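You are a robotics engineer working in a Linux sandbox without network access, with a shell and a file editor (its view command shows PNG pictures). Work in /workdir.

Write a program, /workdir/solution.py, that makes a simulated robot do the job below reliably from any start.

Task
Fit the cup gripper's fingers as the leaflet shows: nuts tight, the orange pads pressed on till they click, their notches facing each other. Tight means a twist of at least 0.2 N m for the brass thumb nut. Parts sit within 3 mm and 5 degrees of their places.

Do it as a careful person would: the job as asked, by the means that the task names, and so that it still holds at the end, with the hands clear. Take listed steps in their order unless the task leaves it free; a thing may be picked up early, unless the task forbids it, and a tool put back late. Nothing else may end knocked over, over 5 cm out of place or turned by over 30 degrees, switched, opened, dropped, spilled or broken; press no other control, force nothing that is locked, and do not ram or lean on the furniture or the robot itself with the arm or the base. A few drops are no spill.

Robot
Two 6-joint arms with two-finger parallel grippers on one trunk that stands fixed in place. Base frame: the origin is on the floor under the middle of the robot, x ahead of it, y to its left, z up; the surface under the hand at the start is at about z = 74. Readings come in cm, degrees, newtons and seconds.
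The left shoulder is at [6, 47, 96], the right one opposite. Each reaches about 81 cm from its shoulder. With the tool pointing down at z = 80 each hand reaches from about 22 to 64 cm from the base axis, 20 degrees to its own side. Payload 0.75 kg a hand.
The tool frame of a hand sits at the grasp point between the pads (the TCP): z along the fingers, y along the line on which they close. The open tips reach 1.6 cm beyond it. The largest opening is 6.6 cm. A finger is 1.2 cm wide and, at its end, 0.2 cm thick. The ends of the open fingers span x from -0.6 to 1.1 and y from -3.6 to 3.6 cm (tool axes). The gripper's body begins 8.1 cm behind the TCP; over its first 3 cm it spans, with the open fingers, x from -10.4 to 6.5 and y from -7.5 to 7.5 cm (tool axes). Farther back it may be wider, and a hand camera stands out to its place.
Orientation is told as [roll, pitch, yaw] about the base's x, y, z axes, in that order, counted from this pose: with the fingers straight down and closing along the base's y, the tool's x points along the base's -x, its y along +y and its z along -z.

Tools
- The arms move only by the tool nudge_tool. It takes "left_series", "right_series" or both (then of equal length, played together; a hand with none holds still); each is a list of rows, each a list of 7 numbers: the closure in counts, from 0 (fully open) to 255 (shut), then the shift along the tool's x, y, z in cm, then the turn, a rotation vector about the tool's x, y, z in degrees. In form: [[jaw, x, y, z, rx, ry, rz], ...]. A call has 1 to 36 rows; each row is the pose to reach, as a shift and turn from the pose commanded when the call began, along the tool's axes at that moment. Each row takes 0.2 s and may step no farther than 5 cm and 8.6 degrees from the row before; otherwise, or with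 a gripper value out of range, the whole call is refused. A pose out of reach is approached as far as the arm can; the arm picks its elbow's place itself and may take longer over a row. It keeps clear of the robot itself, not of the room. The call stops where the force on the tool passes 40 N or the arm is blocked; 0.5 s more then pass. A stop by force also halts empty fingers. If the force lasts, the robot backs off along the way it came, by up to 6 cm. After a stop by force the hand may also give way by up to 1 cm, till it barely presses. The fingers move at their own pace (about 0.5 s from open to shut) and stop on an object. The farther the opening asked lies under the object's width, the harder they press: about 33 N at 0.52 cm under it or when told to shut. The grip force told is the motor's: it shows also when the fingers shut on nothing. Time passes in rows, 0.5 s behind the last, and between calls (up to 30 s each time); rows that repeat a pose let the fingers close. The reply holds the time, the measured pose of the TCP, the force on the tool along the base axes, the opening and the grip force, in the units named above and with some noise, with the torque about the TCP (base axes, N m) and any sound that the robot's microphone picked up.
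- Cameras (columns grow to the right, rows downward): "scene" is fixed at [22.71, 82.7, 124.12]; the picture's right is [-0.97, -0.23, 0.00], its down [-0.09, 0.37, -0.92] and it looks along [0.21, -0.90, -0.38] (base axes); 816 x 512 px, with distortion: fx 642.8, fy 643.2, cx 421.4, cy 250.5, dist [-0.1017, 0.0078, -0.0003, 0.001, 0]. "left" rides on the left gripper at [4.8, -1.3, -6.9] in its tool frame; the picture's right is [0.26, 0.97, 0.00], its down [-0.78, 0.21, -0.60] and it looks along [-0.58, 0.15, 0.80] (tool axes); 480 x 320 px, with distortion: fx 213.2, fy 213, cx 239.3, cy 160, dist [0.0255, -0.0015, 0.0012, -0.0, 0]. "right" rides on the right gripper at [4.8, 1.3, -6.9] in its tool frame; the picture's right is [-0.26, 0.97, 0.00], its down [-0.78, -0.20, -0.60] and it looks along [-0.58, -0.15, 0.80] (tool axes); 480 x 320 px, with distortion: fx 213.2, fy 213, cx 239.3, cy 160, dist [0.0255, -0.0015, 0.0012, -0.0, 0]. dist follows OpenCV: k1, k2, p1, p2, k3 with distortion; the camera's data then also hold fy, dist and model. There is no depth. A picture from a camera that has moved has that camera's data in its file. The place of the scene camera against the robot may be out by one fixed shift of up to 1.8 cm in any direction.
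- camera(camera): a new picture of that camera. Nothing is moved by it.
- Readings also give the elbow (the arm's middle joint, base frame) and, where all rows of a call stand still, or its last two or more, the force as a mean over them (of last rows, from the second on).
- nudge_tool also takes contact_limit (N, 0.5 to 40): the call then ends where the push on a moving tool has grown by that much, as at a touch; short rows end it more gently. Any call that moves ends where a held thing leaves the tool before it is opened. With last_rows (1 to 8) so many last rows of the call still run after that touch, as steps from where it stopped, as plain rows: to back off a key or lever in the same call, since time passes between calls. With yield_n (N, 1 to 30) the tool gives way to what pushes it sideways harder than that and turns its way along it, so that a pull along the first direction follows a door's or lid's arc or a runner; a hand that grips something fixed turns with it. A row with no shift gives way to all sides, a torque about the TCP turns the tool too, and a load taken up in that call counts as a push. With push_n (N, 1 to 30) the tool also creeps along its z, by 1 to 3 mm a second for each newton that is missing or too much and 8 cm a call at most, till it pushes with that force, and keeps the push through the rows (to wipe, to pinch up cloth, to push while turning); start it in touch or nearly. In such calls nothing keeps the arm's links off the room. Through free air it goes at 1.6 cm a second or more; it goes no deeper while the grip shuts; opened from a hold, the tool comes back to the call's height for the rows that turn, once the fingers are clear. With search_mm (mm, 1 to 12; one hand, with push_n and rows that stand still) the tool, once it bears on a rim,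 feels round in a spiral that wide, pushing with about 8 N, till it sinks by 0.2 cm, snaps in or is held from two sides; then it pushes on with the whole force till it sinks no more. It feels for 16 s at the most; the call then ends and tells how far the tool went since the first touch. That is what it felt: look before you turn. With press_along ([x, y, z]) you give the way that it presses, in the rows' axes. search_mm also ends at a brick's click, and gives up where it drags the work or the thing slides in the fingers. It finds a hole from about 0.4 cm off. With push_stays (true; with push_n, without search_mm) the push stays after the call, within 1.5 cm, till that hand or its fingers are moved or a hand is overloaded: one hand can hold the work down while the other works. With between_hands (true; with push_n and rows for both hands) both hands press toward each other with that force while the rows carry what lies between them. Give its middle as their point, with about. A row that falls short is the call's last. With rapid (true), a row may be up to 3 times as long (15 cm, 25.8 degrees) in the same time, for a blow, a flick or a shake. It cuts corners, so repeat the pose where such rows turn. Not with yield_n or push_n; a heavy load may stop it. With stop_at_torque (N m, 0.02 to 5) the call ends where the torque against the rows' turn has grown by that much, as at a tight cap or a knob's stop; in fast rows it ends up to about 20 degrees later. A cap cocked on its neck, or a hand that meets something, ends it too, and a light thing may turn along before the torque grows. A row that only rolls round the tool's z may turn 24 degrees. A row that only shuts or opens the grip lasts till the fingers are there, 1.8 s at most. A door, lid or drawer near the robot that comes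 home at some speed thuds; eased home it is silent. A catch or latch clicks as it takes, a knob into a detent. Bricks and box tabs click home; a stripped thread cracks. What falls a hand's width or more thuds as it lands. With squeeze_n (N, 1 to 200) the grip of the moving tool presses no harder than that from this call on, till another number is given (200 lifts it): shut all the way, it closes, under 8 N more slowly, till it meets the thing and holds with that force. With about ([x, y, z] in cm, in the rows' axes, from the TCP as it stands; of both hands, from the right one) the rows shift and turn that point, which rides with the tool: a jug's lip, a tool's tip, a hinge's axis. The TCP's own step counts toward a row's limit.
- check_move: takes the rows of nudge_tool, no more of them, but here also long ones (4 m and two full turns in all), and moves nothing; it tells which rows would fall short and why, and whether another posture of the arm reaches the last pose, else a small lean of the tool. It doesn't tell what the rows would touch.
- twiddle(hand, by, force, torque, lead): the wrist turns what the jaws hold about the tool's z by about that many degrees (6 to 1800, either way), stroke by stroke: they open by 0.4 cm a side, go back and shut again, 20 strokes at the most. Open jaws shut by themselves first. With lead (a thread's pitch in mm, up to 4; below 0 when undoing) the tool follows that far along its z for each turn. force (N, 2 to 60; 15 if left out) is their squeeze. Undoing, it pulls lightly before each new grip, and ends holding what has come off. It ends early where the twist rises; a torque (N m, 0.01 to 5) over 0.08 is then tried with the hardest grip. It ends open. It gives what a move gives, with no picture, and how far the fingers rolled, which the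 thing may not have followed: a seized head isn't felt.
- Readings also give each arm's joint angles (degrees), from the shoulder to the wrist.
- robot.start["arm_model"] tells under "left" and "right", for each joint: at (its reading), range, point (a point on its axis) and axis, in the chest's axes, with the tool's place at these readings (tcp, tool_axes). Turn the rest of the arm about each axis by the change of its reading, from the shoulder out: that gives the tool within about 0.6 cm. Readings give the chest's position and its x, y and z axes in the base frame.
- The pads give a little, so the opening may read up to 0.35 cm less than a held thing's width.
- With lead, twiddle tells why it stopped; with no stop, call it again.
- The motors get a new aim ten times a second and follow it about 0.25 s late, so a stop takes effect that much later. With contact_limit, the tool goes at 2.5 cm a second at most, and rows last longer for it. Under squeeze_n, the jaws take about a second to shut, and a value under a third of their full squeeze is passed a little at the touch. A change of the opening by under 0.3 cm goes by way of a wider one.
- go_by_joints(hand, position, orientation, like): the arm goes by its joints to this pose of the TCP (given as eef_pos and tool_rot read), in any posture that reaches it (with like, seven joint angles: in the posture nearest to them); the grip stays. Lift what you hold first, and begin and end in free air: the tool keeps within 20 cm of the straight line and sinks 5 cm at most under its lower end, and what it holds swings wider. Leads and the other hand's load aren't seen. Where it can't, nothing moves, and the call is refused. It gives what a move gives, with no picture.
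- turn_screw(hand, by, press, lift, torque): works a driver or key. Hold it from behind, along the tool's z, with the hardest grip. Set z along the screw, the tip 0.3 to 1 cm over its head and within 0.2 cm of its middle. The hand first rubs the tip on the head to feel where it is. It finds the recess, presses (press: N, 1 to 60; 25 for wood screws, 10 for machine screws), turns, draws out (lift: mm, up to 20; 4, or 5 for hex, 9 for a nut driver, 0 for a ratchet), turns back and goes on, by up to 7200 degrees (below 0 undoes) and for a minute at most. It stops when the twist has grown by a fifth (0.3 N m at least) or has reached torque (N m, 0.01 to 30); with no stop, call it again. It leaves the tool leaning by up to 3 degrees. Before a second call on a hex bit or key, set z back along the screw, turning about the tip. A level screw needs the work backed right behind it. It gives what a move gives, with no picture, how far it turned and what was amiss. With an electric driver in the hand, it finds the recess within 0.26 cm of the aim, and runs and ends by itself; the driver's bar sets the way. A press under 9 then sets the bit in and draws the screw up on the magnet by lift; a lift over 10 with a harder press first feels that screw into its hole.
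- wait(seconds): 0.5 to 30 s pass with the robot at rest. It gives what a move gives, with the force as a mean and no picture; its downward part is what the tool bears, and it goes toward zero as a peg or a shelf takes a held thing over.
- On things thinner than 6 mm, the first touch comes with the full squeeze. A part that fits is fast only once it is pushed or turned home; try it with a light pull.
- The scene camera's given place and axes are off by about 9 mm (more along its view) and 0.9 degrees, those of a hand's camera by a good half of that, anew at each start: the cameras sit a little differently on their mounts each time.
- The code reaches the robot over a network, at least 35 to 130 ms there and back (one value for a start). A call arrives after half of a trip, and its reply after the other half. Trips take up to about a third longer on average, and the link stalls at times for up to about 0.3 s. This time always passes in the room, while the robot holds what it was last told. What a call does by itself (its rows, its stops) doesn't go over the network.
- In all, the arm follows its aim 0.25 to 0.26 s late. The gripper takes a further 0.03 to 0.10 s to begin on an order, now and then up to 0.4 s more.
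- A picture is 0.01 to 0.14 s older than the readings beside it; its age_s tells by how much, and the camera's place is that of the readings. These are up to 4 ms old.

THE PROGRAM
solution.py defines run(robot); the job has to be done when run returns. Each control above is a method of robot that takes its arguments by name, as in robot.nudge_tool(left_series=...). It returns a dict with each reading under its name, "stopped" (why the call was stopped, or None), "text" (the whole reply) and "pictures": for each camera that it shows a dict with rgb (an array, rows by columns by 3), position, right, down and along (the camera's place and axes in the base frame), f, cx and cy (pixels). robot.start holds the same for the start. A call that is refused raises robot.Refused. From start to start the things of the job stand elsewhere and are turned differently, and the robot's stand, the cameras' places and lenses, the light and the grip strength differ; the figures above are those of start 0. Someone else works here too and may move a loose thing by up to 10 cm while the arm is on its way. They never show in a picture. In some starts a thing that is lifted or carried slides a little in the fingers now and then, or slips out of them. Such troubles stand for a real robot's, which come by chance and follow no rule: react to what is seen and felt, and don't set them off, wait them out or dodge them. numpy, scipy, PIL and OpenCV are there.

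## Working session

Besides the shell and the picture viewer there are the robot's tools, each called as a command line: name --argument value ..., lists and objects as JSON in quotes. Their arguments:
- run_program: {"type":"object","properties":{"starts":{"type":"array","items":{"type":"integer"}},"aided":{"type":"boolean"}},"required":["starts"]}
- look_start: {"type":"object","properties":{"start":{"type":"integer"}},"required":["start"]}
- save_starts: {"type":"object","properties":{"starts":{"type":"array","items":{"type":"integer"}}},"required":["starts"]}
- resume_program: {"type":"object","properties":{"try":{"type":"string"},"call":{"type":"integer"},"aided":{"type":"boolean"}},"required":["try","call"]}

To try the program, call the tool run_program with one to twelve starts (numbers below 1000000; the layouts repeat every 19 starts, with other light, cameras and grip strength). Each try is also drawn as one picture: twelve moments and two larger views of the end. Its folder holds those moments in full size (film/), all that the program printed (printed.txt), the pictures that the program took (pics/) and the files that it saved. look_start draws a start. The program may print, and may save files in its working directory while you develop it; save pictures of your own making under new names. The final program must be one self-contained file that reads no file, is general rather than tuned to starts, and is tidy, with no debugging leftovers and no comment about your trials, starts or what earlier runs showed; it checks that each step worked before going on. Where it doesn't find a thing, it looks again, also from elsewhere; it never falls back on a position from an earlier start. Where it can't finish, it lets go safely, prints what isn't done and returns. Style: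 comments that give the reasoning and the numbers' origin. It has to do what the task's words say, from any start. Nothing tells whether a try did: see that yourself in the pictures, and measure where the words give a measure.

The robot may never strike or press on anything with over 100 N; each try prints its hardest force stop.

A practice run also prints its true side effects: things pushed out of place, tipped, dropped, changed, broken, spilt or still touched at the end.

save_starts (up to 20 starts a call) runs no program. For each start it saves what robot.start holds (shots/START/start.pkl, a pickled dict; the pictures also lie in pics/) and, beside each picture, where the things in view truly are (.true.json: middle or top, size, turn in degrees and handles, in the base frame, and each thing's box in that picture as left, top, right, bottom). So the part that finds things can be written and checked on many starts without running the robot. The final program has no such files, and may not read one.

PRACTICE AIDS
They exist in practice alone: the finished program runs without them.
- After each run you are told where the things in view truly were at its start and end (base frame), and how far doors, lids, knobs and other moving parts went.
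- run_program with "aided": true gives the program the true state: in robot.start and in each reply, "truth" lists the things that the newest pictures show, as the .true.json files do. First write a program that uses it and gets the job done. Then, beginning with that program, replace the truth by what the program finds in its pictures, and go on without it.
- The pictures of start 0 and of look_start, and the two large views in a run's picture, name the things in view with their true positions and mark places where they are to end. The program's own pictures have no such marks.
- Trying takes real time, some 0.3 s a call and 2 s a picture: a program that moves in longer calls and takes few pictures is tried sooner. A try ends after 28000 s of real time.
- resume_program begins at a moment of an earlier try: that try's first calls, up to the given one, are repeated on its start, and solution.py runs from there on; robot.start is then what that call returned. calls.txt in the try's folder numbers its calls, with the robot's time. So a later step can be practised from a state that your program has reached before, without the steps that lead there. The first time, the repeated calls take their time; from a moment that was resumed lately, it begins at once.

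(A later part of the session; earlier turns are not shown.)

View /tmp/m1.png

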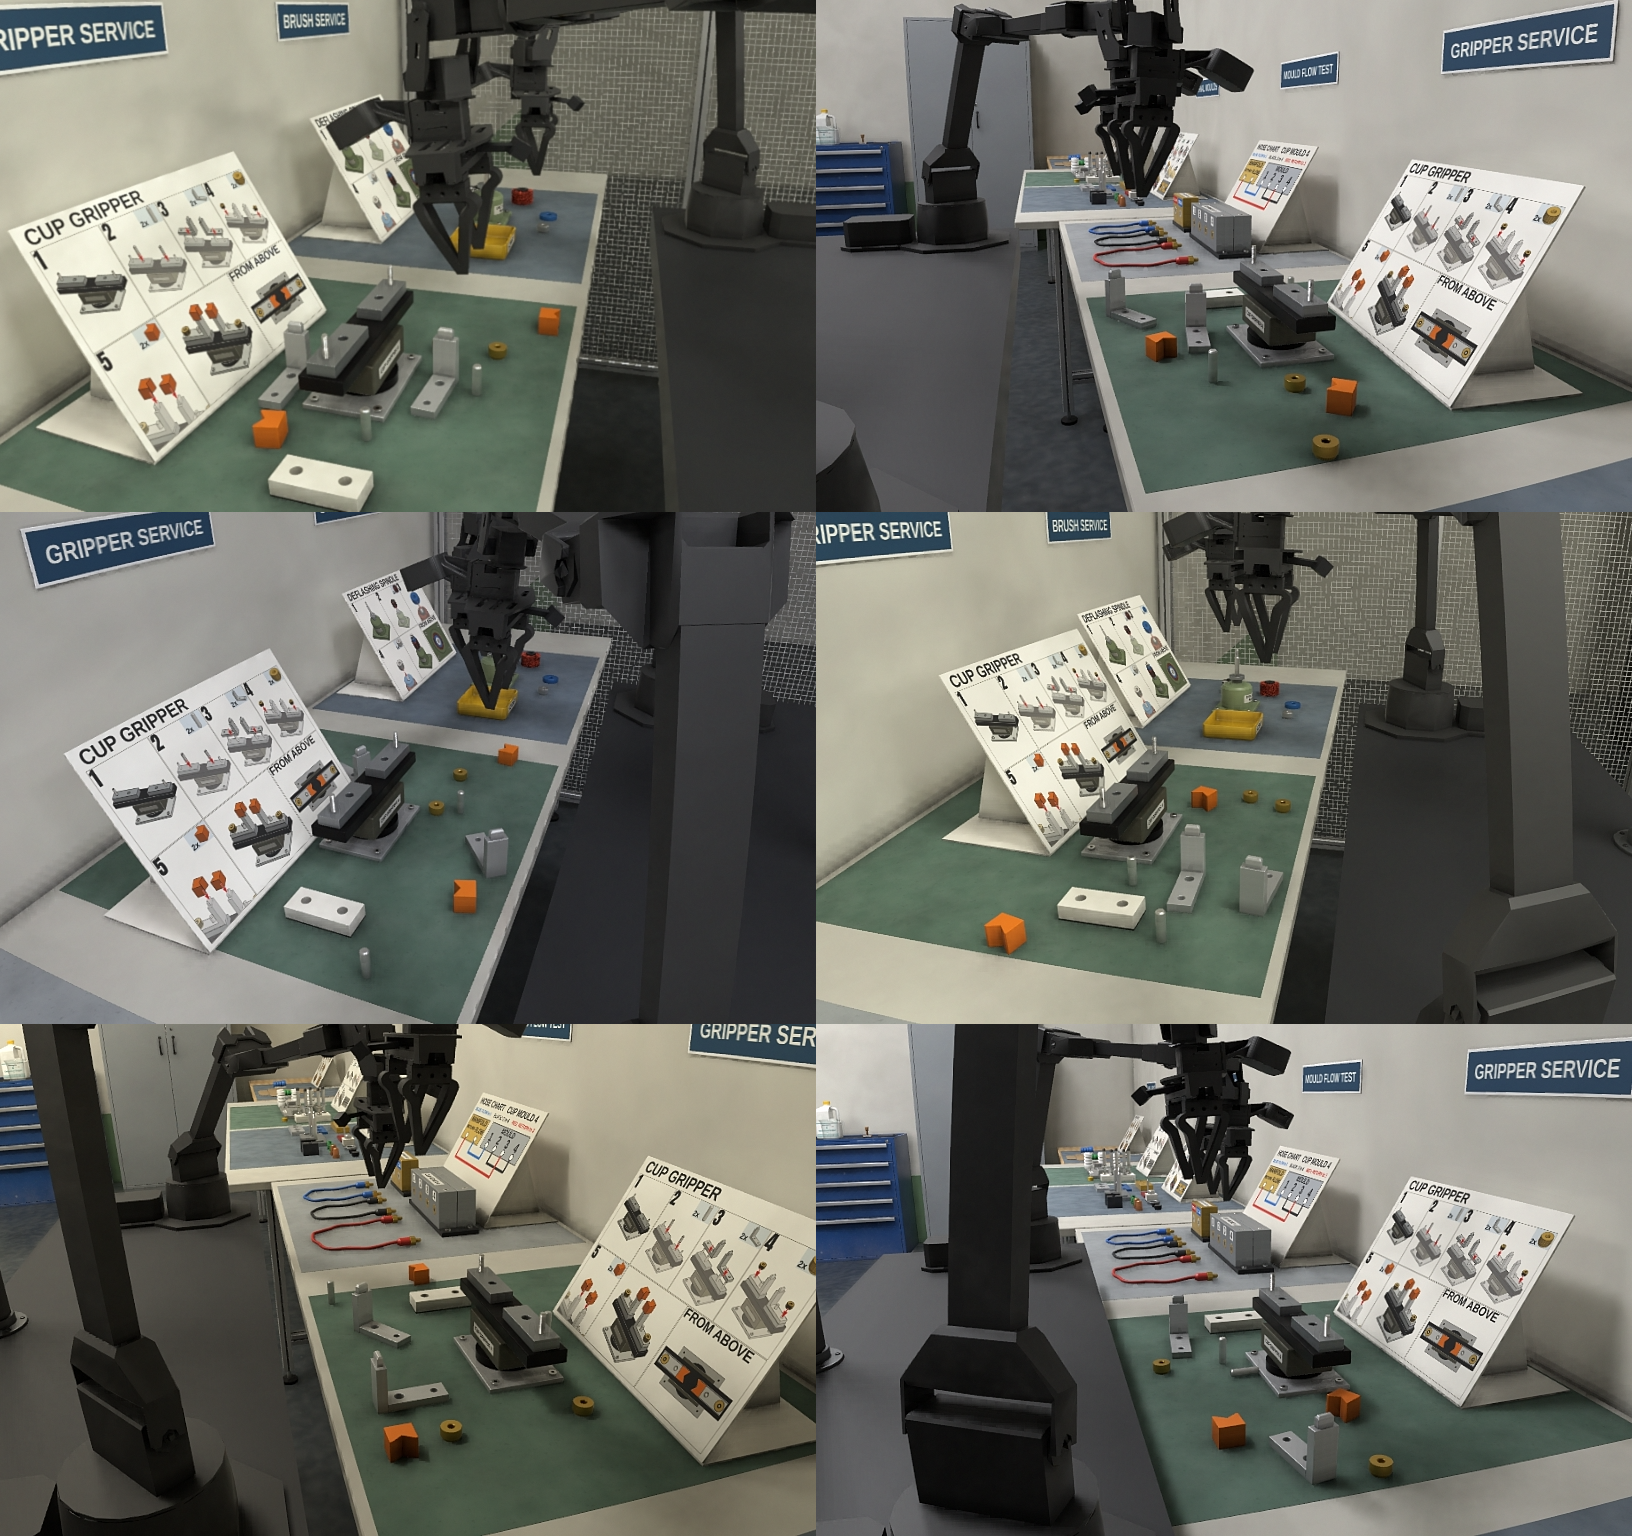

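View /tmp/m2.png

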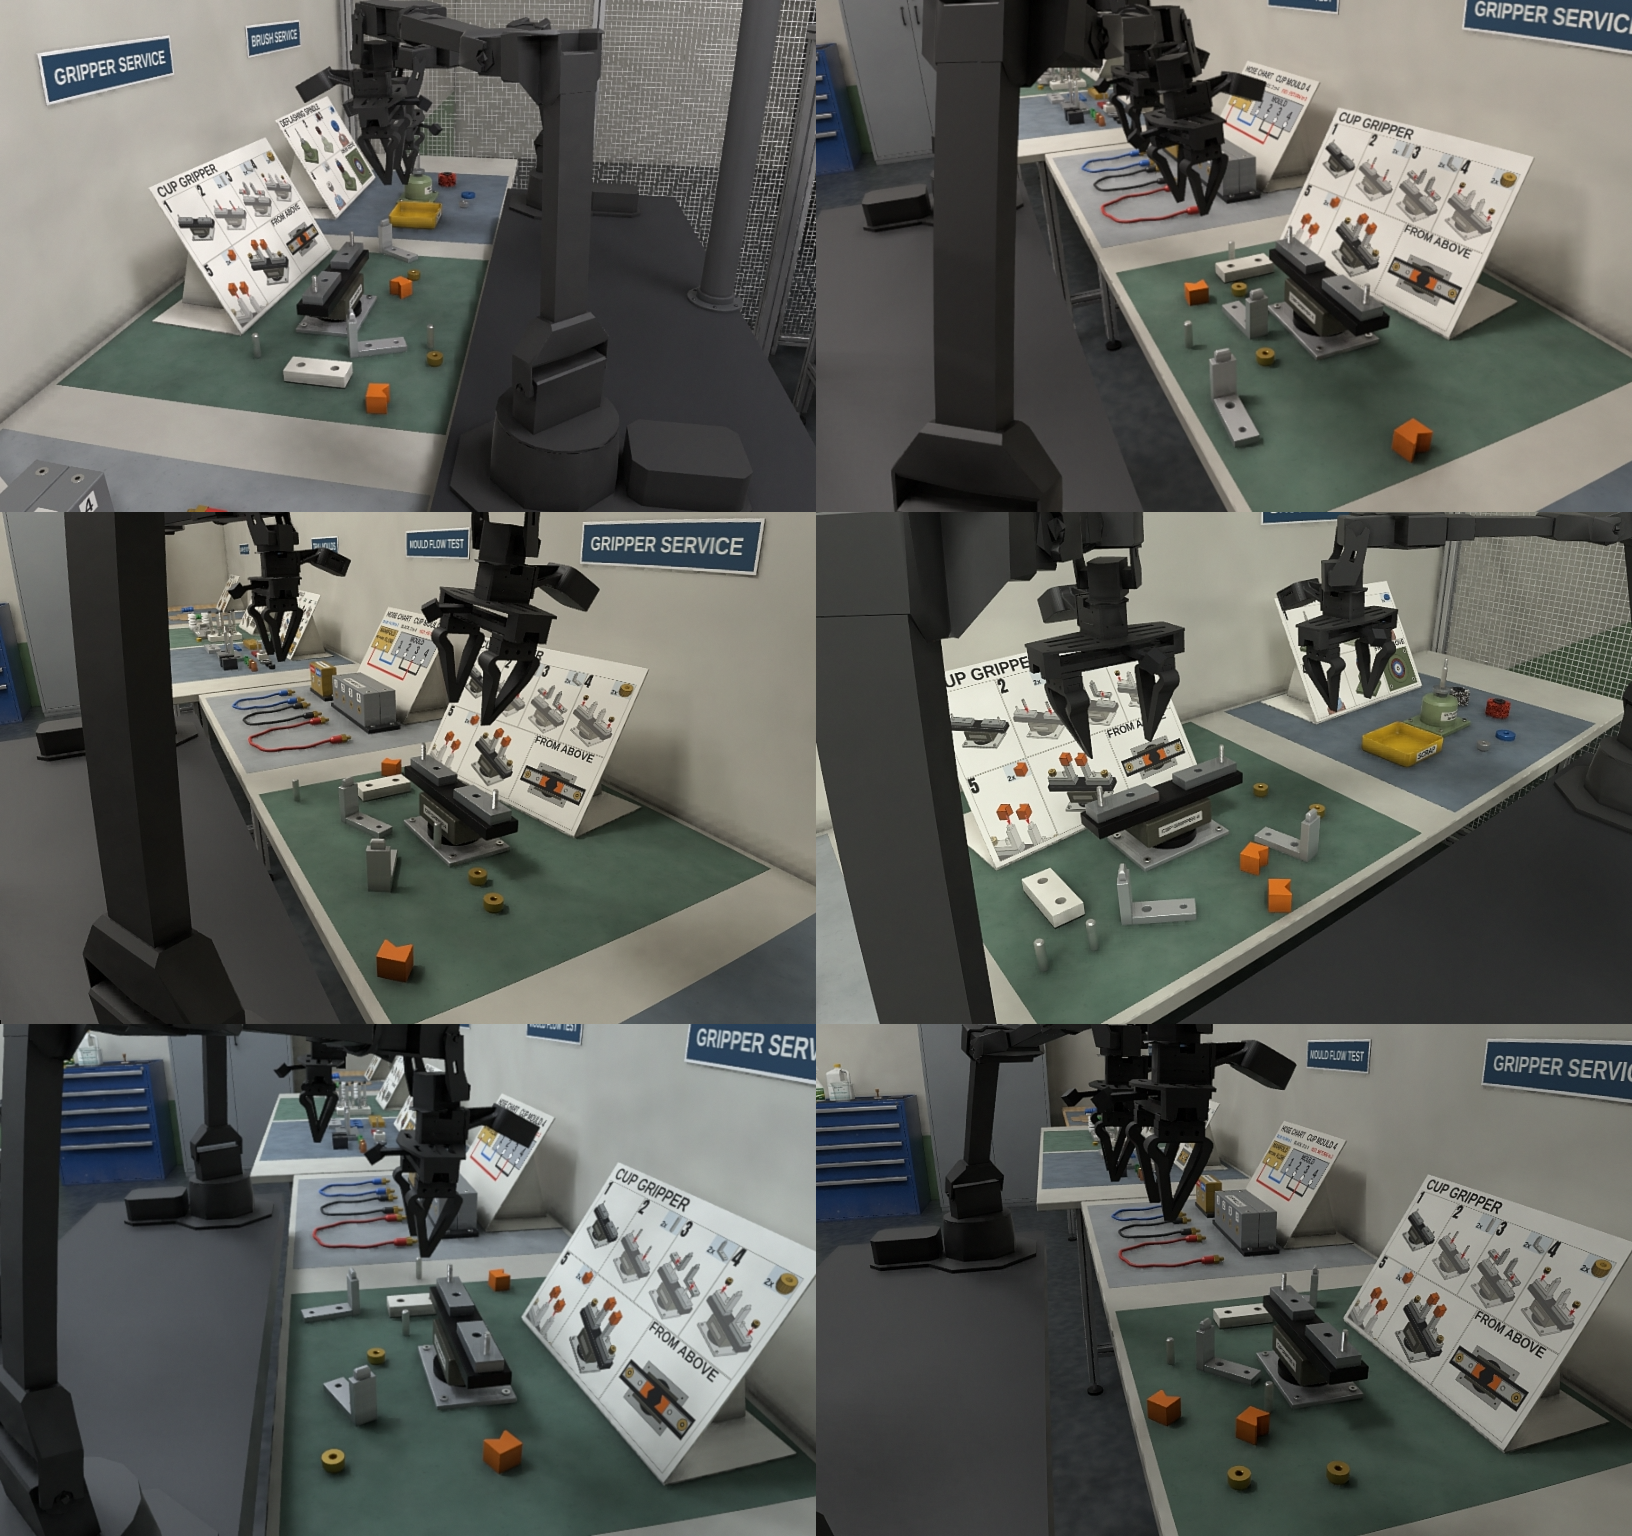

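look_start --start 16

```text
time_s: 0.0
left_eef_pos: [36.34, 20.74, 103.06]
left_tool_rot: [0.8, 1.0, -0.2]
left_ft_force: [0.0, 0.6, -0.3]
left_moment: [0.01, -0.06, 0.01]
left_grip_width: 6.6
left_grasp_force: 0.1
left_joint angles: [40.9, 9.1, 0.0, 84.1, 0.0, 88.2, 40.6]
left_elbow: [13.88, 40.04, 124.89]
right_eef_pos: [33.44, -11.28, 100.63]
right_tool_rot: [-1.0, 0.7, 0.3]
right_ft_force: [0.0, -0.5, 0.0]
right_moment: [0.0, 0.01, 0.0]
right_grip_width: 6.59
right_grasp_force: 0.0
right_joint angles: [52.5, 19.2, 0.0, 74.1, 0.0, 87.9, 52.2]
right_elbow: [15.38, -34.67, 122.35]
chest position: [0.02, -0.01, 95.99]
chest axes: [[1.0, 0.0, 0.0], [0.0, 1.0, 0.0], [0.0, 0.0, 1.0]]
pictures: runs/002_start16/pics/000_scene.png, runs/002_start16/pics/000_right.png, runs/002_start16/pics/000_left.png
```

```bash
cd /workdir; python3 -c "
from PIL import Image
W=Image.new('RGB',(480*4,320*4))
for i in range(8):
  for j,c in enumerate(['left','right']):
    W.paste(Image.open(f'shots/{i+1}/pics/000_{c}.png'),((i%2)*960+j*480,(i//2)*320))
W.save(f'/tmp/m2.png')
"; cat shots/16/pics/000_left.true.json
```

```text
{"time_s": 0.0, "things": [{"name": "steel dowel", "centre": [40.4, 24.4, 76.2], "size": [1.2, 1.2, 4.4], "yaw": 134.0, "tilt": 0, "foot_top_z": [74.0, 78.4], "box": [253, 73, 262, 89]}, {"name": "gripper finger", "centre": [41.4, -9.3, 78.0], "size": [9.7, 3.2, 8.0], "yaw": 13.0, "tilt": 0, "foot_top_z": [74.0, 82.0], "box": [-8, -4, 48, 58]}, {"name": "steel dowel", "centre": [41.1, 30.8, 76.2], "size": [1.2, 1.2, 4.4], "yaw": 83.0, "tilt": 0, "foot_top_z": [74.0, 78.4], "box": [288, 88, 301, 104]}, {"name": "gripper finger", "centre": [40.6, 14.7, 78.0], "size": [9.7, 3.2, 8.0], "yaw": -124.0, "tilt": 0, "foot_top_z": [74.0, 82.0], "box": [161, 26, 225, 107]},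 {"name": "brass thumb nut", "centre": [56.4, -17.8, 74.8], "size": [2.7, 2.7, 1.6], "yaw": -169.0, "tilt": 0, "foot_top_z": [74.0, 75.6], "box": [-6, 102, -2, 112]}, {"name": "finger pad", "centre": [40.6, -2.1, 75.5], "size": [3.0, 3.4, 3.0], "yaw": 23.0, "tilt": 0, "foot_top_z": [74.0, 77.0], "box": [41, 12, 93, 45]}, {"name": "brass thumb nut", "centre": [44.7, -19.9, 74.8], "size": [2.7, 2.7, 1.6], "yaw": 23.0, "tilt": 0, "foot_top_z": [74.0, 75.6]}, {"name": "finger pad", "centre": [32.0, 1.1, 75.5], "size": [3.0, 3.4, 3.0], "yaw": 48.0, "tilt": 0, "foot_top_z": [74.0, 77.0]}, {"name": "dowel block", "centre": [51.8, 24.5, 75.1], "size": [4.4, 10.0, 2.2], "yaw": -90.0, "tilt": 0, "foot_top_z": [74.0, 76.2], "box": [222, 110, 258, 165]}]}
```

View /tmp/m2.png

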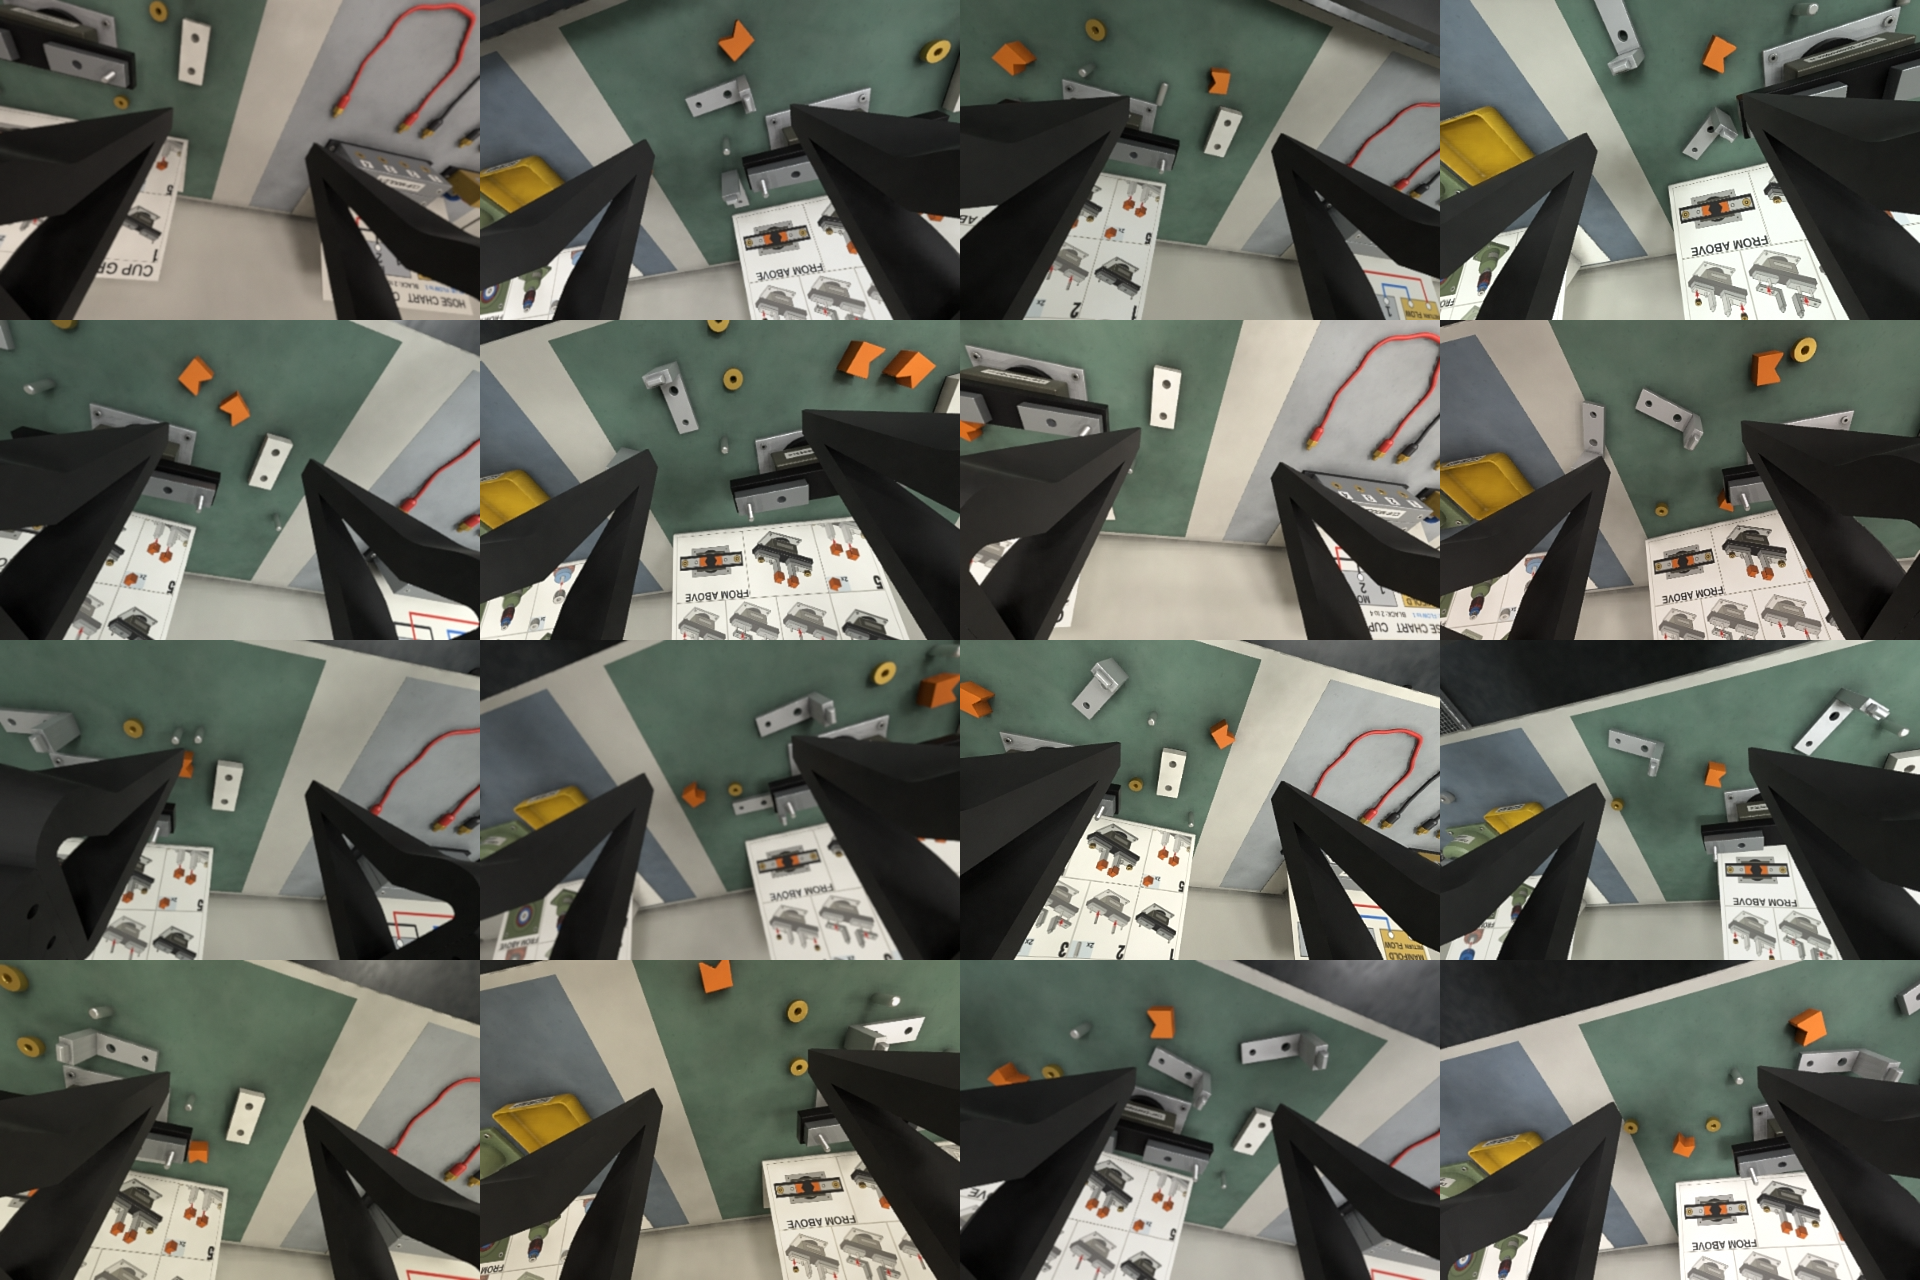

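View /workdir/runs/002_start16/pics/000_scene.png

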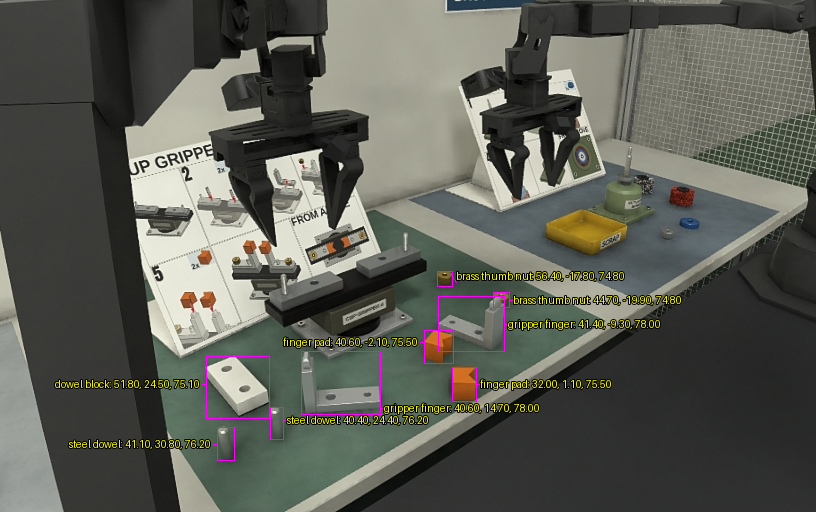

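```bash
cd /workdir; python3 -c "
import pkgutil
print(sorted(m.name for m in pkgutil.iter_modules() if not m.name.startswith('_') and 'site-packages' in str(getattr(m.module_finder,'path',''))))
"; which gcc g++ cc; ls -R runs
```

```text
['OpenGL', 'PIL', 'absl', 'etils', 'fsspec', 'glfw', 'importlib_resources', 'mujoco', 'numpy', 'scipy', 'typing_extensions', 'zipp']
runs:
002_start16

runs/002_start16:
pics

runs/002_start16/pics:
000_left.json
000_left.png
000_right.json
000_right.png
000_scene.json
000_scene.pngwhich: no gcc in (/usr/local/sbin:/usr/local/bin:/usr/sbin:/usr/bin:/sbin:/bin)
which: no g++ in (/usr/local/sbin:/usr/local/bin:/usr/sbin:/usr/bin:/sbin:/bin)
which: no cc in (/usr/local/sbin:/usr/local/bin:/usr/sbin:/usr/bin:/sbin:/bin)
```

```bash
mkdir -p /workdir/dev; cd /workdir; cat > dev/xbase.py <<'EOF'
import numpy as np, pickle, time
from scipy.spatial.transform import Rotation as Rot
R0=np.diag([-1.,1.,-1.])
def rpy(r,p,y): return Rot.from_euler('xyz',[r,p,y],degrees=True).as_matrix()@R0
def torpy(R): return Rot.from_matrix(R@R0).as_euler('xyz',degrees=True)
class X:
    def __init__(s,robot):
        s.r=robot; s.last=robot.start; s.log=[]; s.cmd={}; s.jaw={'left':0,'right':0}
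        for h in ('left','right'):
            s.cmd[h]=[np.array(s.last[h+'_eef_pos'],float),rpy(*s.last[h+'_tool_rot'])]
    def pose(s,h): return np.array(s.last[h+'_eef_pos'],float),rpy(*s.last[h+'_tool_rot'])
    def rec(s,tag,o,h):
        s.last=o
        print(tag,h,'t',o['time_s'],'pos',o[h+'_eef_pos'],'rot',o[h+'_tool_rot'],'F',o[h+'_ft_force'],'w',o[h+'_grip_width'],o[h+'_grasp_force'],'stop',o['stopped'],'pics',list(o.get('pictures',{}) or {}))
    def go(s,h,p,R,jaw=None,step=3.,hold=0,**kw):
        p0,Rc=s.cmd[h]
        if jaw is not None: s.jaw[h]=jaw
        d=Rc.T@(np.array(p,float)-p0); w=Rot.from_matrix(Rc.T@R).as_rotvec(degrees=True)
        n=int(max(1,np.ceil(np.linalg.norm(d)/step),np.ceil(np.linalg.norm(w)/8)))
        rows=[[s.jaw[h],*(d*(i+1)/n),*(w*(i+1)/n)] for i in range(n)]
        rows+= [rows[-1]]*hold
        o=s.r.nudge_tool(**{h+'_series':[[float(v) for v in r] for r in rows]},**kw)
        s.cmd[h]=[np.array(p,float),R]
        s.rec('go %s %s'%(np.round(p,2),np.round(torpy(R),1)),o,h)
        return o
    def pic(s,c,tag=''):
        o=s.r.camera(camera=c); s.last=o
        e={k:v for k,v in o.items() if k!='pictures'}
        e['pic']={k:(np.array(v) if k=='rgb' else v) for k,v in o['pictures'][c].items()}; e['cam']=c; e['tag']=tag
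        s.log.append(e); return e
    def save(s):
        pickle.dump(s.log,open('log.pkl','wb'))
EOF
cat dev/xbase.py > solution.py; cat >> solution.py <<'EOF'
def run(robot):
    x=X(robot)
    t=time.time()
    o=x.go('right',[30,-35,102],rpy(0,0,0)); print(o['text']); print(o.keys())
    e=x.pic('left'); print(e['text']); print(time.time()-t)
    for p,r in [([40,0,102],(0,0,0)),([46,0,100],(0,15,0)),([50,0,98],(0,25,0)),([50,0,92],(0,20,0)),([50,6,90],(0,0,0)),([50,-5,90],(0,0,0)),([47,0,88],(0,-10,0)),([42,0,84],(0,-25,0)),
                ([48,8,92],(0,0,-45)),([52,12,92],(0,0,-80)),([52,8,92],(0,0,-90)),([48,-5,92],(0,0,40)),([44,12,86],(0,0,0)),([40,14,88],(0,0,0)),([40,22,84],(0,0,0)),([50,24,84],(0,0,0)),([40,0,84],(0,0,0))]:
        x.go('left',p,rpy(*r)); x.pic('left'); print(time.time()-t)
    x.go('left',[40,0,95],rpy(0,0,0))
    for j in (64,128,192,255,0):
        x.go('left',[40,0,95],rpy(0,0,0),jaw=j,hold=3); x.pic('left')
    x.pic('scene')
    x.save()
EOF
```

```text
(no output)
```

run_program --starts '[16]' --aided true

```text
start 16: the program ran to its end; ended at 41 s after 48 calls; force stops 0; side effects: none; picture: runs/003_start16/film.png
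truly, at the start (base frame, cm): steel dowel middle [40.4, 24.4, 76.2], turned 134.0 degrees; gripper finger middle [41.4, -9.3, 78.0], turned 13.0 degrees; steel dowel middle [41.1, 30.8, 76.2], turned 83.0 degrees; gripper finger middle [40.6, 14.7, 78.0], turned -124.0 degrees; brass thumb nut middle [56.4, -17.8, 74.8], turned -169.0 degrees; finger pad middle [40.6, -2.1, 75.5], turned 23.0 degrees; brass thumb nut middle [44.7, -19.9, 74.8], turned 23.0 degrees; finger pad middle [32.0, 1.1, 75.5], turned 48.0 degrees; dowel block middle [51.8, 24.5, 75.1], turned -90.0 degrees
truly, at the end (base frame, cm): steel dowel middle [40.4, 24.4, 76.2], turned 134.0 degrees; gripper finger middle [41.4, -9.3, 78.0], turned 13.0 degrees; steel dowel middle [41.1, 30.8, 76.2], turned 83.0 degrees; gripper finger middle [40.6, 14.7, 78.0], turned -124.0 degrees; brass thumb nut middle [56.4, -17.8, 74.8], turned -169.0 degrees; finger pad middle [40.6, -2.1, 75.5], turned 23.0 degrees; brass thumb nut middle [44.7, -19.9, 74.8], turned 23.0 degrees; finger pad middle [32.0, 1.1, 75.5], turned 48.0 degrees; dowel block middle [51.8, 24.5, 75.1], turned -90.0 degrees; scrap tray middle [51.3, -53.0, 75.6], turned -90.0 degrees
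[47  0 88] [  0. -10.   0.] left t 11.9 pos [41.15, 4.36, 90.68] rot [1.6, -33.6, -0.6] F [4.5, -7.3, -0.8] w 6.6 0.0 stop None pics []
17.292856216430664
go [42  0 84] [  0. -25.   0.] left t 13.2 pos [38.22, 4.01, 86.45] rot [-0.3, -49.3, 0.4] F [0.2, -0.8, 2.0] w 6.6 0.0 stop None pics []
18.87884497642517
go [48  8 92] [  0.   0. -45.] left t 15.3 pos [39.73, 12.25, 94.67] rot [18.3, -15.7, -47.8] F [0.1, -0.2, -2.0] w 6.6 0.0 stop None pics []
21.446288108825684
go [52 12 92] [  0.   0. -80.] left t 17.0 pos [43.41, 16.09, 96.3] rot [23.4, -2.8, -80.6] F [1.5, -1.9, -0.8] w 6.6 0.1 stop None pics []
23.997747898101807
go [52  8 92] [  0.   0. -90.] left t 18.1 pos [43.62, 12.41, 97.33] rot [24.2, 0.0, -89.4] F [-4.8, 4.7, -0.4] w 6.6 0.1 stop None pics []
25.62038230895996
go [48 -5 92] [ 0.  0. 40.] left t 22.2 pos [40.22, -0.56, 95.69] rot [-15.2, -18.9, 42.1] F [-4.1, 7.8, -1.3] w 6.6 0.0 stop None pics []
30.26287007331848
go [44 12 86] [0. 0. 0.] left t 24.3 pos [38.84, 15.84, 88.27] rot [0.6, -23.9, 0.1] F [3.4, -4.1, -1.7] w 6.6 0.0 stop None pics []
32.98168635368347
go [40 14 88] [0. 0. 0.] left t 25.4 pos [34.74, 18.06, 88.51] rot [0.7, -24.0, 0.0] F [3.5, -3.5, -1.1] w 6.6 0.1 stop None pics []
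34.77433800697327
go [40 22 84] [0. 0. 0.] left t 26.7 pos [36.31, 25.83, 84.99] rot [0.2, -24.0, 0.4] F [2.8, -2.6, -1.6] w 6.6 0.0 stop None pics []
36.684885025024414
go [50 24 84] [0. 0. 0.] left t 28.2 pos [44.8, 27.96, 89.37] rot [0.0, -24.2, -0.1] F [-3.7, 2.0, -0.2] w 6.6 0.2 stop None pics []
39.21836853027344
go [40  0 84] [0. 0. 0.] left t 30.7 pos [36.24, 4.74, 85.28] rot [0.8, -24.5, -0.6] F [-2.8, 5.3, 0.1] w 6.6 0.1 stop None pics []
42.15677547454834
go [40  0 95] [0. 0. 0.] left t 32.2 pos [31.8, 4.57, 93.94] rot [2.0, -24.1, -0.4] F [-0.8, 0.7, -1.8] w 6.6 0.0 stop None pics []
go [40  0 95] [0. 0. 0.] left t 33.8 pos [31.8, 4.6, 94.05] rot [2.1, -24.1, -0.3] F [1.1, 1.9, -2.5] w 4.88 0.0 stop None pics []
go [40  0 95] [0. 0. 0.] left t 35.5 pos [31.79, 4.58, 94.11] rot [2.0, -24.2, -0.3] F [0.7, -0.3, -2.1] w 3.31 0.1 stop None pics []
go [40  0 95] [0. 0. 0.] left t 37.2 pos [31.79, 4.53, 94.16] rot [1.8, -24.2, -0.3] F [0.4, -1.7, -2.5] w 1.6 0.0 stop None pics []
go [40  0 95] [0. 0. 0.] left t 39.1 pos [31.79, 4.46, 94.23] rot [1.7, -24.3, -0.3] F [0.2, -1.8, -2.5] w 0.01 25.5 stop None pics []
go [40  0 95] [0. 0. 0.] left t 41.0 pos [31.73, 4.48, 94.24] rot [1.7, -24.1, -0.5] F [0.7, -2.3, -1.1] w 6.62 0.0 stop None pics []
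```

```bash
cd /workdir; ls runs/003_start16 runs/003_start16/*/ | head -80; head -70 runs/003_start16/printed.txt | cut -c1-220; head -8 runs/003_start16/calls.txt
```

```text
runs/003_start16:
calls.txt
film
film.png
log.pkl
pics
printed.txt
solution.py

runs/003_start16/film/:
00_0s.png
01_5s.png
02_11s.png
03_11s.png
04_17s.png
05_22s.png
06_28s.png
07_34s.png
08_39s.png
09_39s.png
10_41s.png
11_41s.png

runs/003_start16/pics/:
000_left.json
000_left.png
000_right.json
000_right.png
000_scene.json
000_scene.png
002_left.json
002_left.png
004_left.json
004_left.png
007_left.json
007_left.png
009_left.json
009_left.png
011_left.json
011_left.png
013_left.json
013_left.png
016_left.json
016_left.png
018_left.json
018_left.png
020_left.json
020_left.png
022_left.json
022_left.png
025_left.json
025_left.png
027_left.json
027_left.png
030_left.json
030_left.png
032_left.json
032_left.png
034_left.json
034_left.png
036_left.json
036_left.png
039_left.json
039_left.png
041_left.json
041_left.png
045_left.json
045_left.png
047_left.json
047_left.png
049_left.json
049_left.png
052_left.json
052_left.png
054_left.json
054_left.png
055_scene.json
055_scene.png
go [ 30 -35 102] [0. 0. 0.] right t 2.4 pos [30.13, -34.81, 101.9] rot [0.6, 0.0, -0.1] F [2.9, 2.2, 1.6] w 6.59 0.1 stop None pics []
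time_s: 2.4
left_eef_pos: [36.33, 20.76, 103.06]
left_tool_rot: [0.9, 1.0, -0.2]
left_ft_force: [0.0, 0.5, 0.0]
left_moment: [0.02, -0.03, -0.01]
left_grip_width: 6.6
left_grasp_force: 0.0
left_joint angles: [40.9, 9.1, 0.0, 84.1, 0.0, 88.2, 40.6]
left_elbow: [13.88, 40.04, 124.89]
right_eef_pos: [30.13, -34.81, 101.9]
right_tool_rot: [0.6, 0.0, -0.1]
right_ft_force: [2.9, 2.2, 1.6]
right_moment: [0.04, -0.08, -0.04]
right_grip_width: 6.59
right_grasp_force: 0.1
right_joint angles: [26.4, -16.3, 0.0, 115.1, 0.6, 81.0, 26.4]
right_elbow: [3.61, -48.33, 126.79]
right joints allow a turn about the tool's z of: [150.0, -200.0]
chest position: [0.02, -0.01, 95.99]
chest axes: [[1.0, 0.0, 0.0], [0.0, 1.0, 0.0], [0.0, 0.0, 1.0]]
dict_keys(['stopped', 'text', 'time_s', 'left_eef_pos', 'left_tool_rot', 'left_ft_force', 'left_moment', 'left_grip_width', 'left_grasp_force', 'left_joint angles', 'left_elbow', 'right_eef_pos', 'right_tool_rot', 'right
taken
2.9197943210601807
go [ 40   0 102] [0. 0. 0.] left t 4.5 pos [39.48, 4.13, 102.14] rot [0.6, 0.4, -0.1] F [-2.7, 3.1, 0.0] w 6.6 0.0 stop None pics []
5.003994703292847
go [ 46   0 100] [ 0. 15.  0.] left t 5.5 pos [39.46, 4.09, 102.1] rot [0.6, 0.5, -0.1] F [-0.9, 1.3, 1.2] w 6.6 0.1 stop None pics []
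6.949189901351929
go [50  0 98] [ 0. 25.  0.] left t 6.4 pos [39.52, 3.94, 102.01] rot [0.3, 0.4, -0.2] F [0.3, 0.1, 1.3] w 6.6 0.2 stop None pics []
8.330551385879517
go [50  0 92] [ 0. 20.  0.] left t 7.8 pos [41.78, 3.92, 95.41] rot [1.0, -3.4, -0.3] F [6.8, -9.9, 1.6] w 6.6 0.2 stop None pics []
10.326020002365112
go [50  6 90] [0. 0. 0.] left t 9.2 pos [43.01, 10.18, 93.95] rot [1.1, -23.4, 0.1] F [4.7, -4.9, -0.2] w 6.6 0.0 stop None pics []
13.309208154678345
go [50 -5 90] [0. 0. 0.] left t 10.6 pos [42.79, -0.49, 94.57] rot [0.8, -24.3, 0.2] F [-5.3, 8.4, -1.3] w 6.6 0.0 stop None pics []
15.414539575576782
go [47  0 88] [  0. -10.   0.] left t 11.9 pos [41.15, 4.36, 90.68] rot [1.6, -33.6, -0.6] F [4.5, -7.3, -0.8] w 6.6 0.0 stop None pics []
17.292856216430664
go [42  0 84] [  0. -25.   0.] left t 13.2 pos [38.22, 4.01, 86.45] rot [-0.3, -49.3, 0.4] F [0.2, -0.8, 2.0] w 6.6 0.0 stop None pics []
18.87884497642517
go [48  8 92] [  0.   0. -45.] left t 15.3 pos [39.73, 12.25, 94.67] rot [18.3, -15.7, -47.8] F [0.1, -0.2, -2.0] w 6.6 0.0 stop None pics []
21.446288108825684
go [52 12 92] [  0.   0. -80.] left t 17.0 pos [43.41, 16.09, 96.3] rot [23.4, -2.8, -80.6] F [1.5, -1.9, -0.8] w 6.6 0.1 stop None pics []
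23.997747898101807
go [52  8 92] [  0.   0. -90.] left t 18.1 pos [43.62, 12.41, 97.33] rot [24.2, 0.0, -89.4] F [-4.8, 4.7, -0.4] w 6.6 0.1 stop None pics []
25.62038230895996
go [48 -5 92] [ 0.  0. 40.] left t 22.2 pos [40.22, -0.56, 95.69] rot [-15.2, -18.9, 42.1] F [-4.1, 7.8, -1.3] w 6.6 0.0 stop None pics []
30.26287007331848
go [44 12 86] [0. 0. 0.] left t 24.3 pos [38.84, 15.84, 88.27] rot [0.6, -23.9, 0.1] F [3.4, -4.1, -1.7] w 6.6 0.0 stop None pics []
32.98168635368347
go [40 14 88] [0. 0. 0.] left t 25.4 pos [34.74, 18.06, 88.51] rot [0.7, -24.0, 0.0] F [3.5, -3.5, -1.1] w 6.6 0.1 stop None pics []
34.77433800697327
go [40 22 84] [0. 0. 0.] left t 26.7 pos [36.31, 25.83, 84.99] rot [0.2, -24.0, 0.4] F [2.8, -2.6, -1.6] w 6.6 0.0 stop None pics []
36.684885025024414
go [50 24 84] [0. 0. 0.] left t 28.2 pos [44.8, 27.96, 89.37] rot [0.0, -24.2, -0.1] F [-3.7, 2.0, -0.2] w 6.6 0.2 stop None pics []
39.21836853027344
go [40  0 84] [0. 0. 0.] left t 30.7 pos [36.24, 4.74, 85.28] rot [0.8, -24.5, -0.6] F [-2.8, 5.3, 0.1] w 6.6 0.1 stop None pics []
42.15677547454834
go [40  0 95] [0. 0. 0.] left t 32.2 pos [31.8, 4.57, 93.94] rot [2.0, -24.1, -0.4] F [-0.8, 0.7, -1.8] w 6.6 0.0 stop None pics []
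go [40  0 95] [0. 0. 0.] left t 33.8 pos [31.8, 4.6, 94.05] rot [2.1, -24.1, -0.3] F [1.1, 1.9, -2.5] w 4.88 0.0 stop None pics []
go [40  0 95] [0. 0. 0.] left t 35.5 pos [31.79, 4.58, 94.11] rot [2.0, -24.2, -0.3] F [0.7, -0.3, -2.1] w 3.31 0.1 stop None pics []
go [40  0 95] [0. 0. 0.] left t 37.2 pos [31.79, 4.53, 94.16] rot [1.8, -24.2, -0.3] F [0.4, -1.7, -2.5] w 1.6 0.0 stop None pics []
go [40  0 95] [0. 0. 0.] left t 39.1 pos [31.79, 4.46, 94.23] rot [1.7, -24.3, -0.3] F [0.2, -1.8, -2.5] w 0.01 25.5 stop None pics []
go [40  0 95] [0. 0. 0.] left t 41.0 pos [31.73, 4.48, 94.24] rot [1.7, -24.1, -0.5] F [0.7, -2.3, -1.1] w 6.62 0.0 stop None pics []
1 2.4 s nudge_tool
2 2.5 s camera
3 4.5 s nudge_tool
4 4.6 s camera
5 5.5 s nudge_tool
6 5.5 s camera
7 6.4 s nudge_tool
8 6.5 s camera
```

View /workdir/runs/003_start16/film.png

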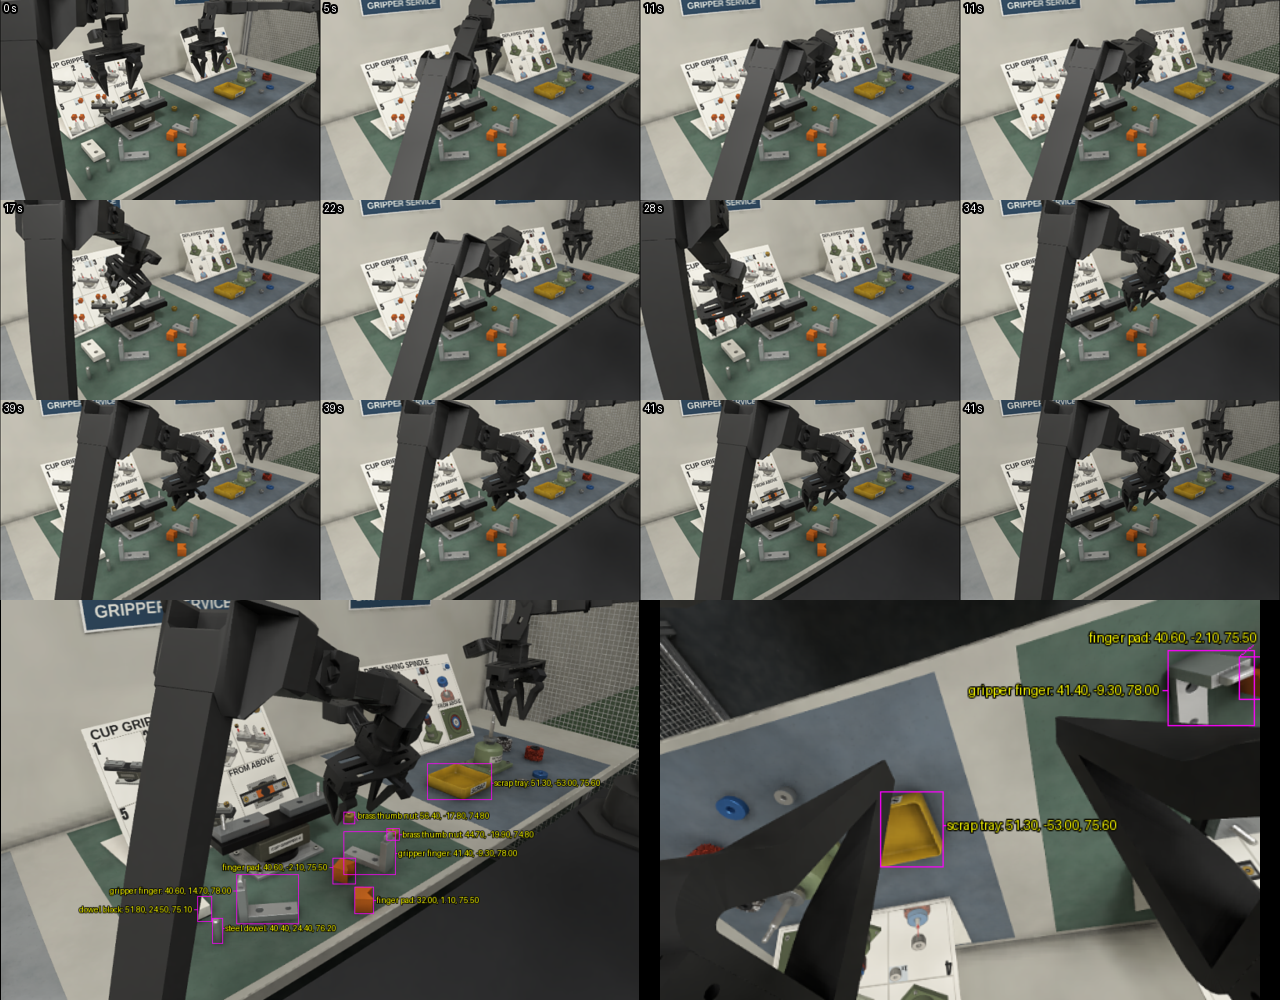

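```bash
cd /workdir; cat > dev/mont.py <<'EOF'
import sys
from PIL import Image, ImageDraw
def mont(files,out,cols=4,scale=1.0,crop=None):
    ims=[Image.open(f).convert('RGB') for f in files]
    if crop: ims=[i.crop(crop) for i in ims]
    w=int(max(i.width for i in ims)*scale); h=int(max(i.height for i in ims)*scale)
    W=Image.new('RGB',(w*cols,h*((len(ims)+cols-1)//cols)))
    for k,(i,f) in enumerate(zip(ims,files)):
        i=i.resize((int(i.width*scale),int(i.height*scale)),Image.BICUBIC)
        ImageDraw.Draw(i).text((3,3),f.split('/')[-1],fill=(255,255,0))
        W.paste(i,((k%cols)*w,(k//cols)*h))
    W.save(out)
if __name__=='__main__':
    out,cols,scale=sys.argv[1],int(sys.argv[2]),float(sys.argv[3])
    a=sys.argv[4:]; crop=None
    if ',' in a[0]: crop=tuple(map(int,a[0].split(','))); a=a[1:]
    mont(a,out,cols,scale,crop)
EOF
python3 dev/mont.py /tmp/a.png 4 1 $(ls runs/003_start16/pics/*left.png | sed -n '3p;6,24p')
```

```text
(no output)
```

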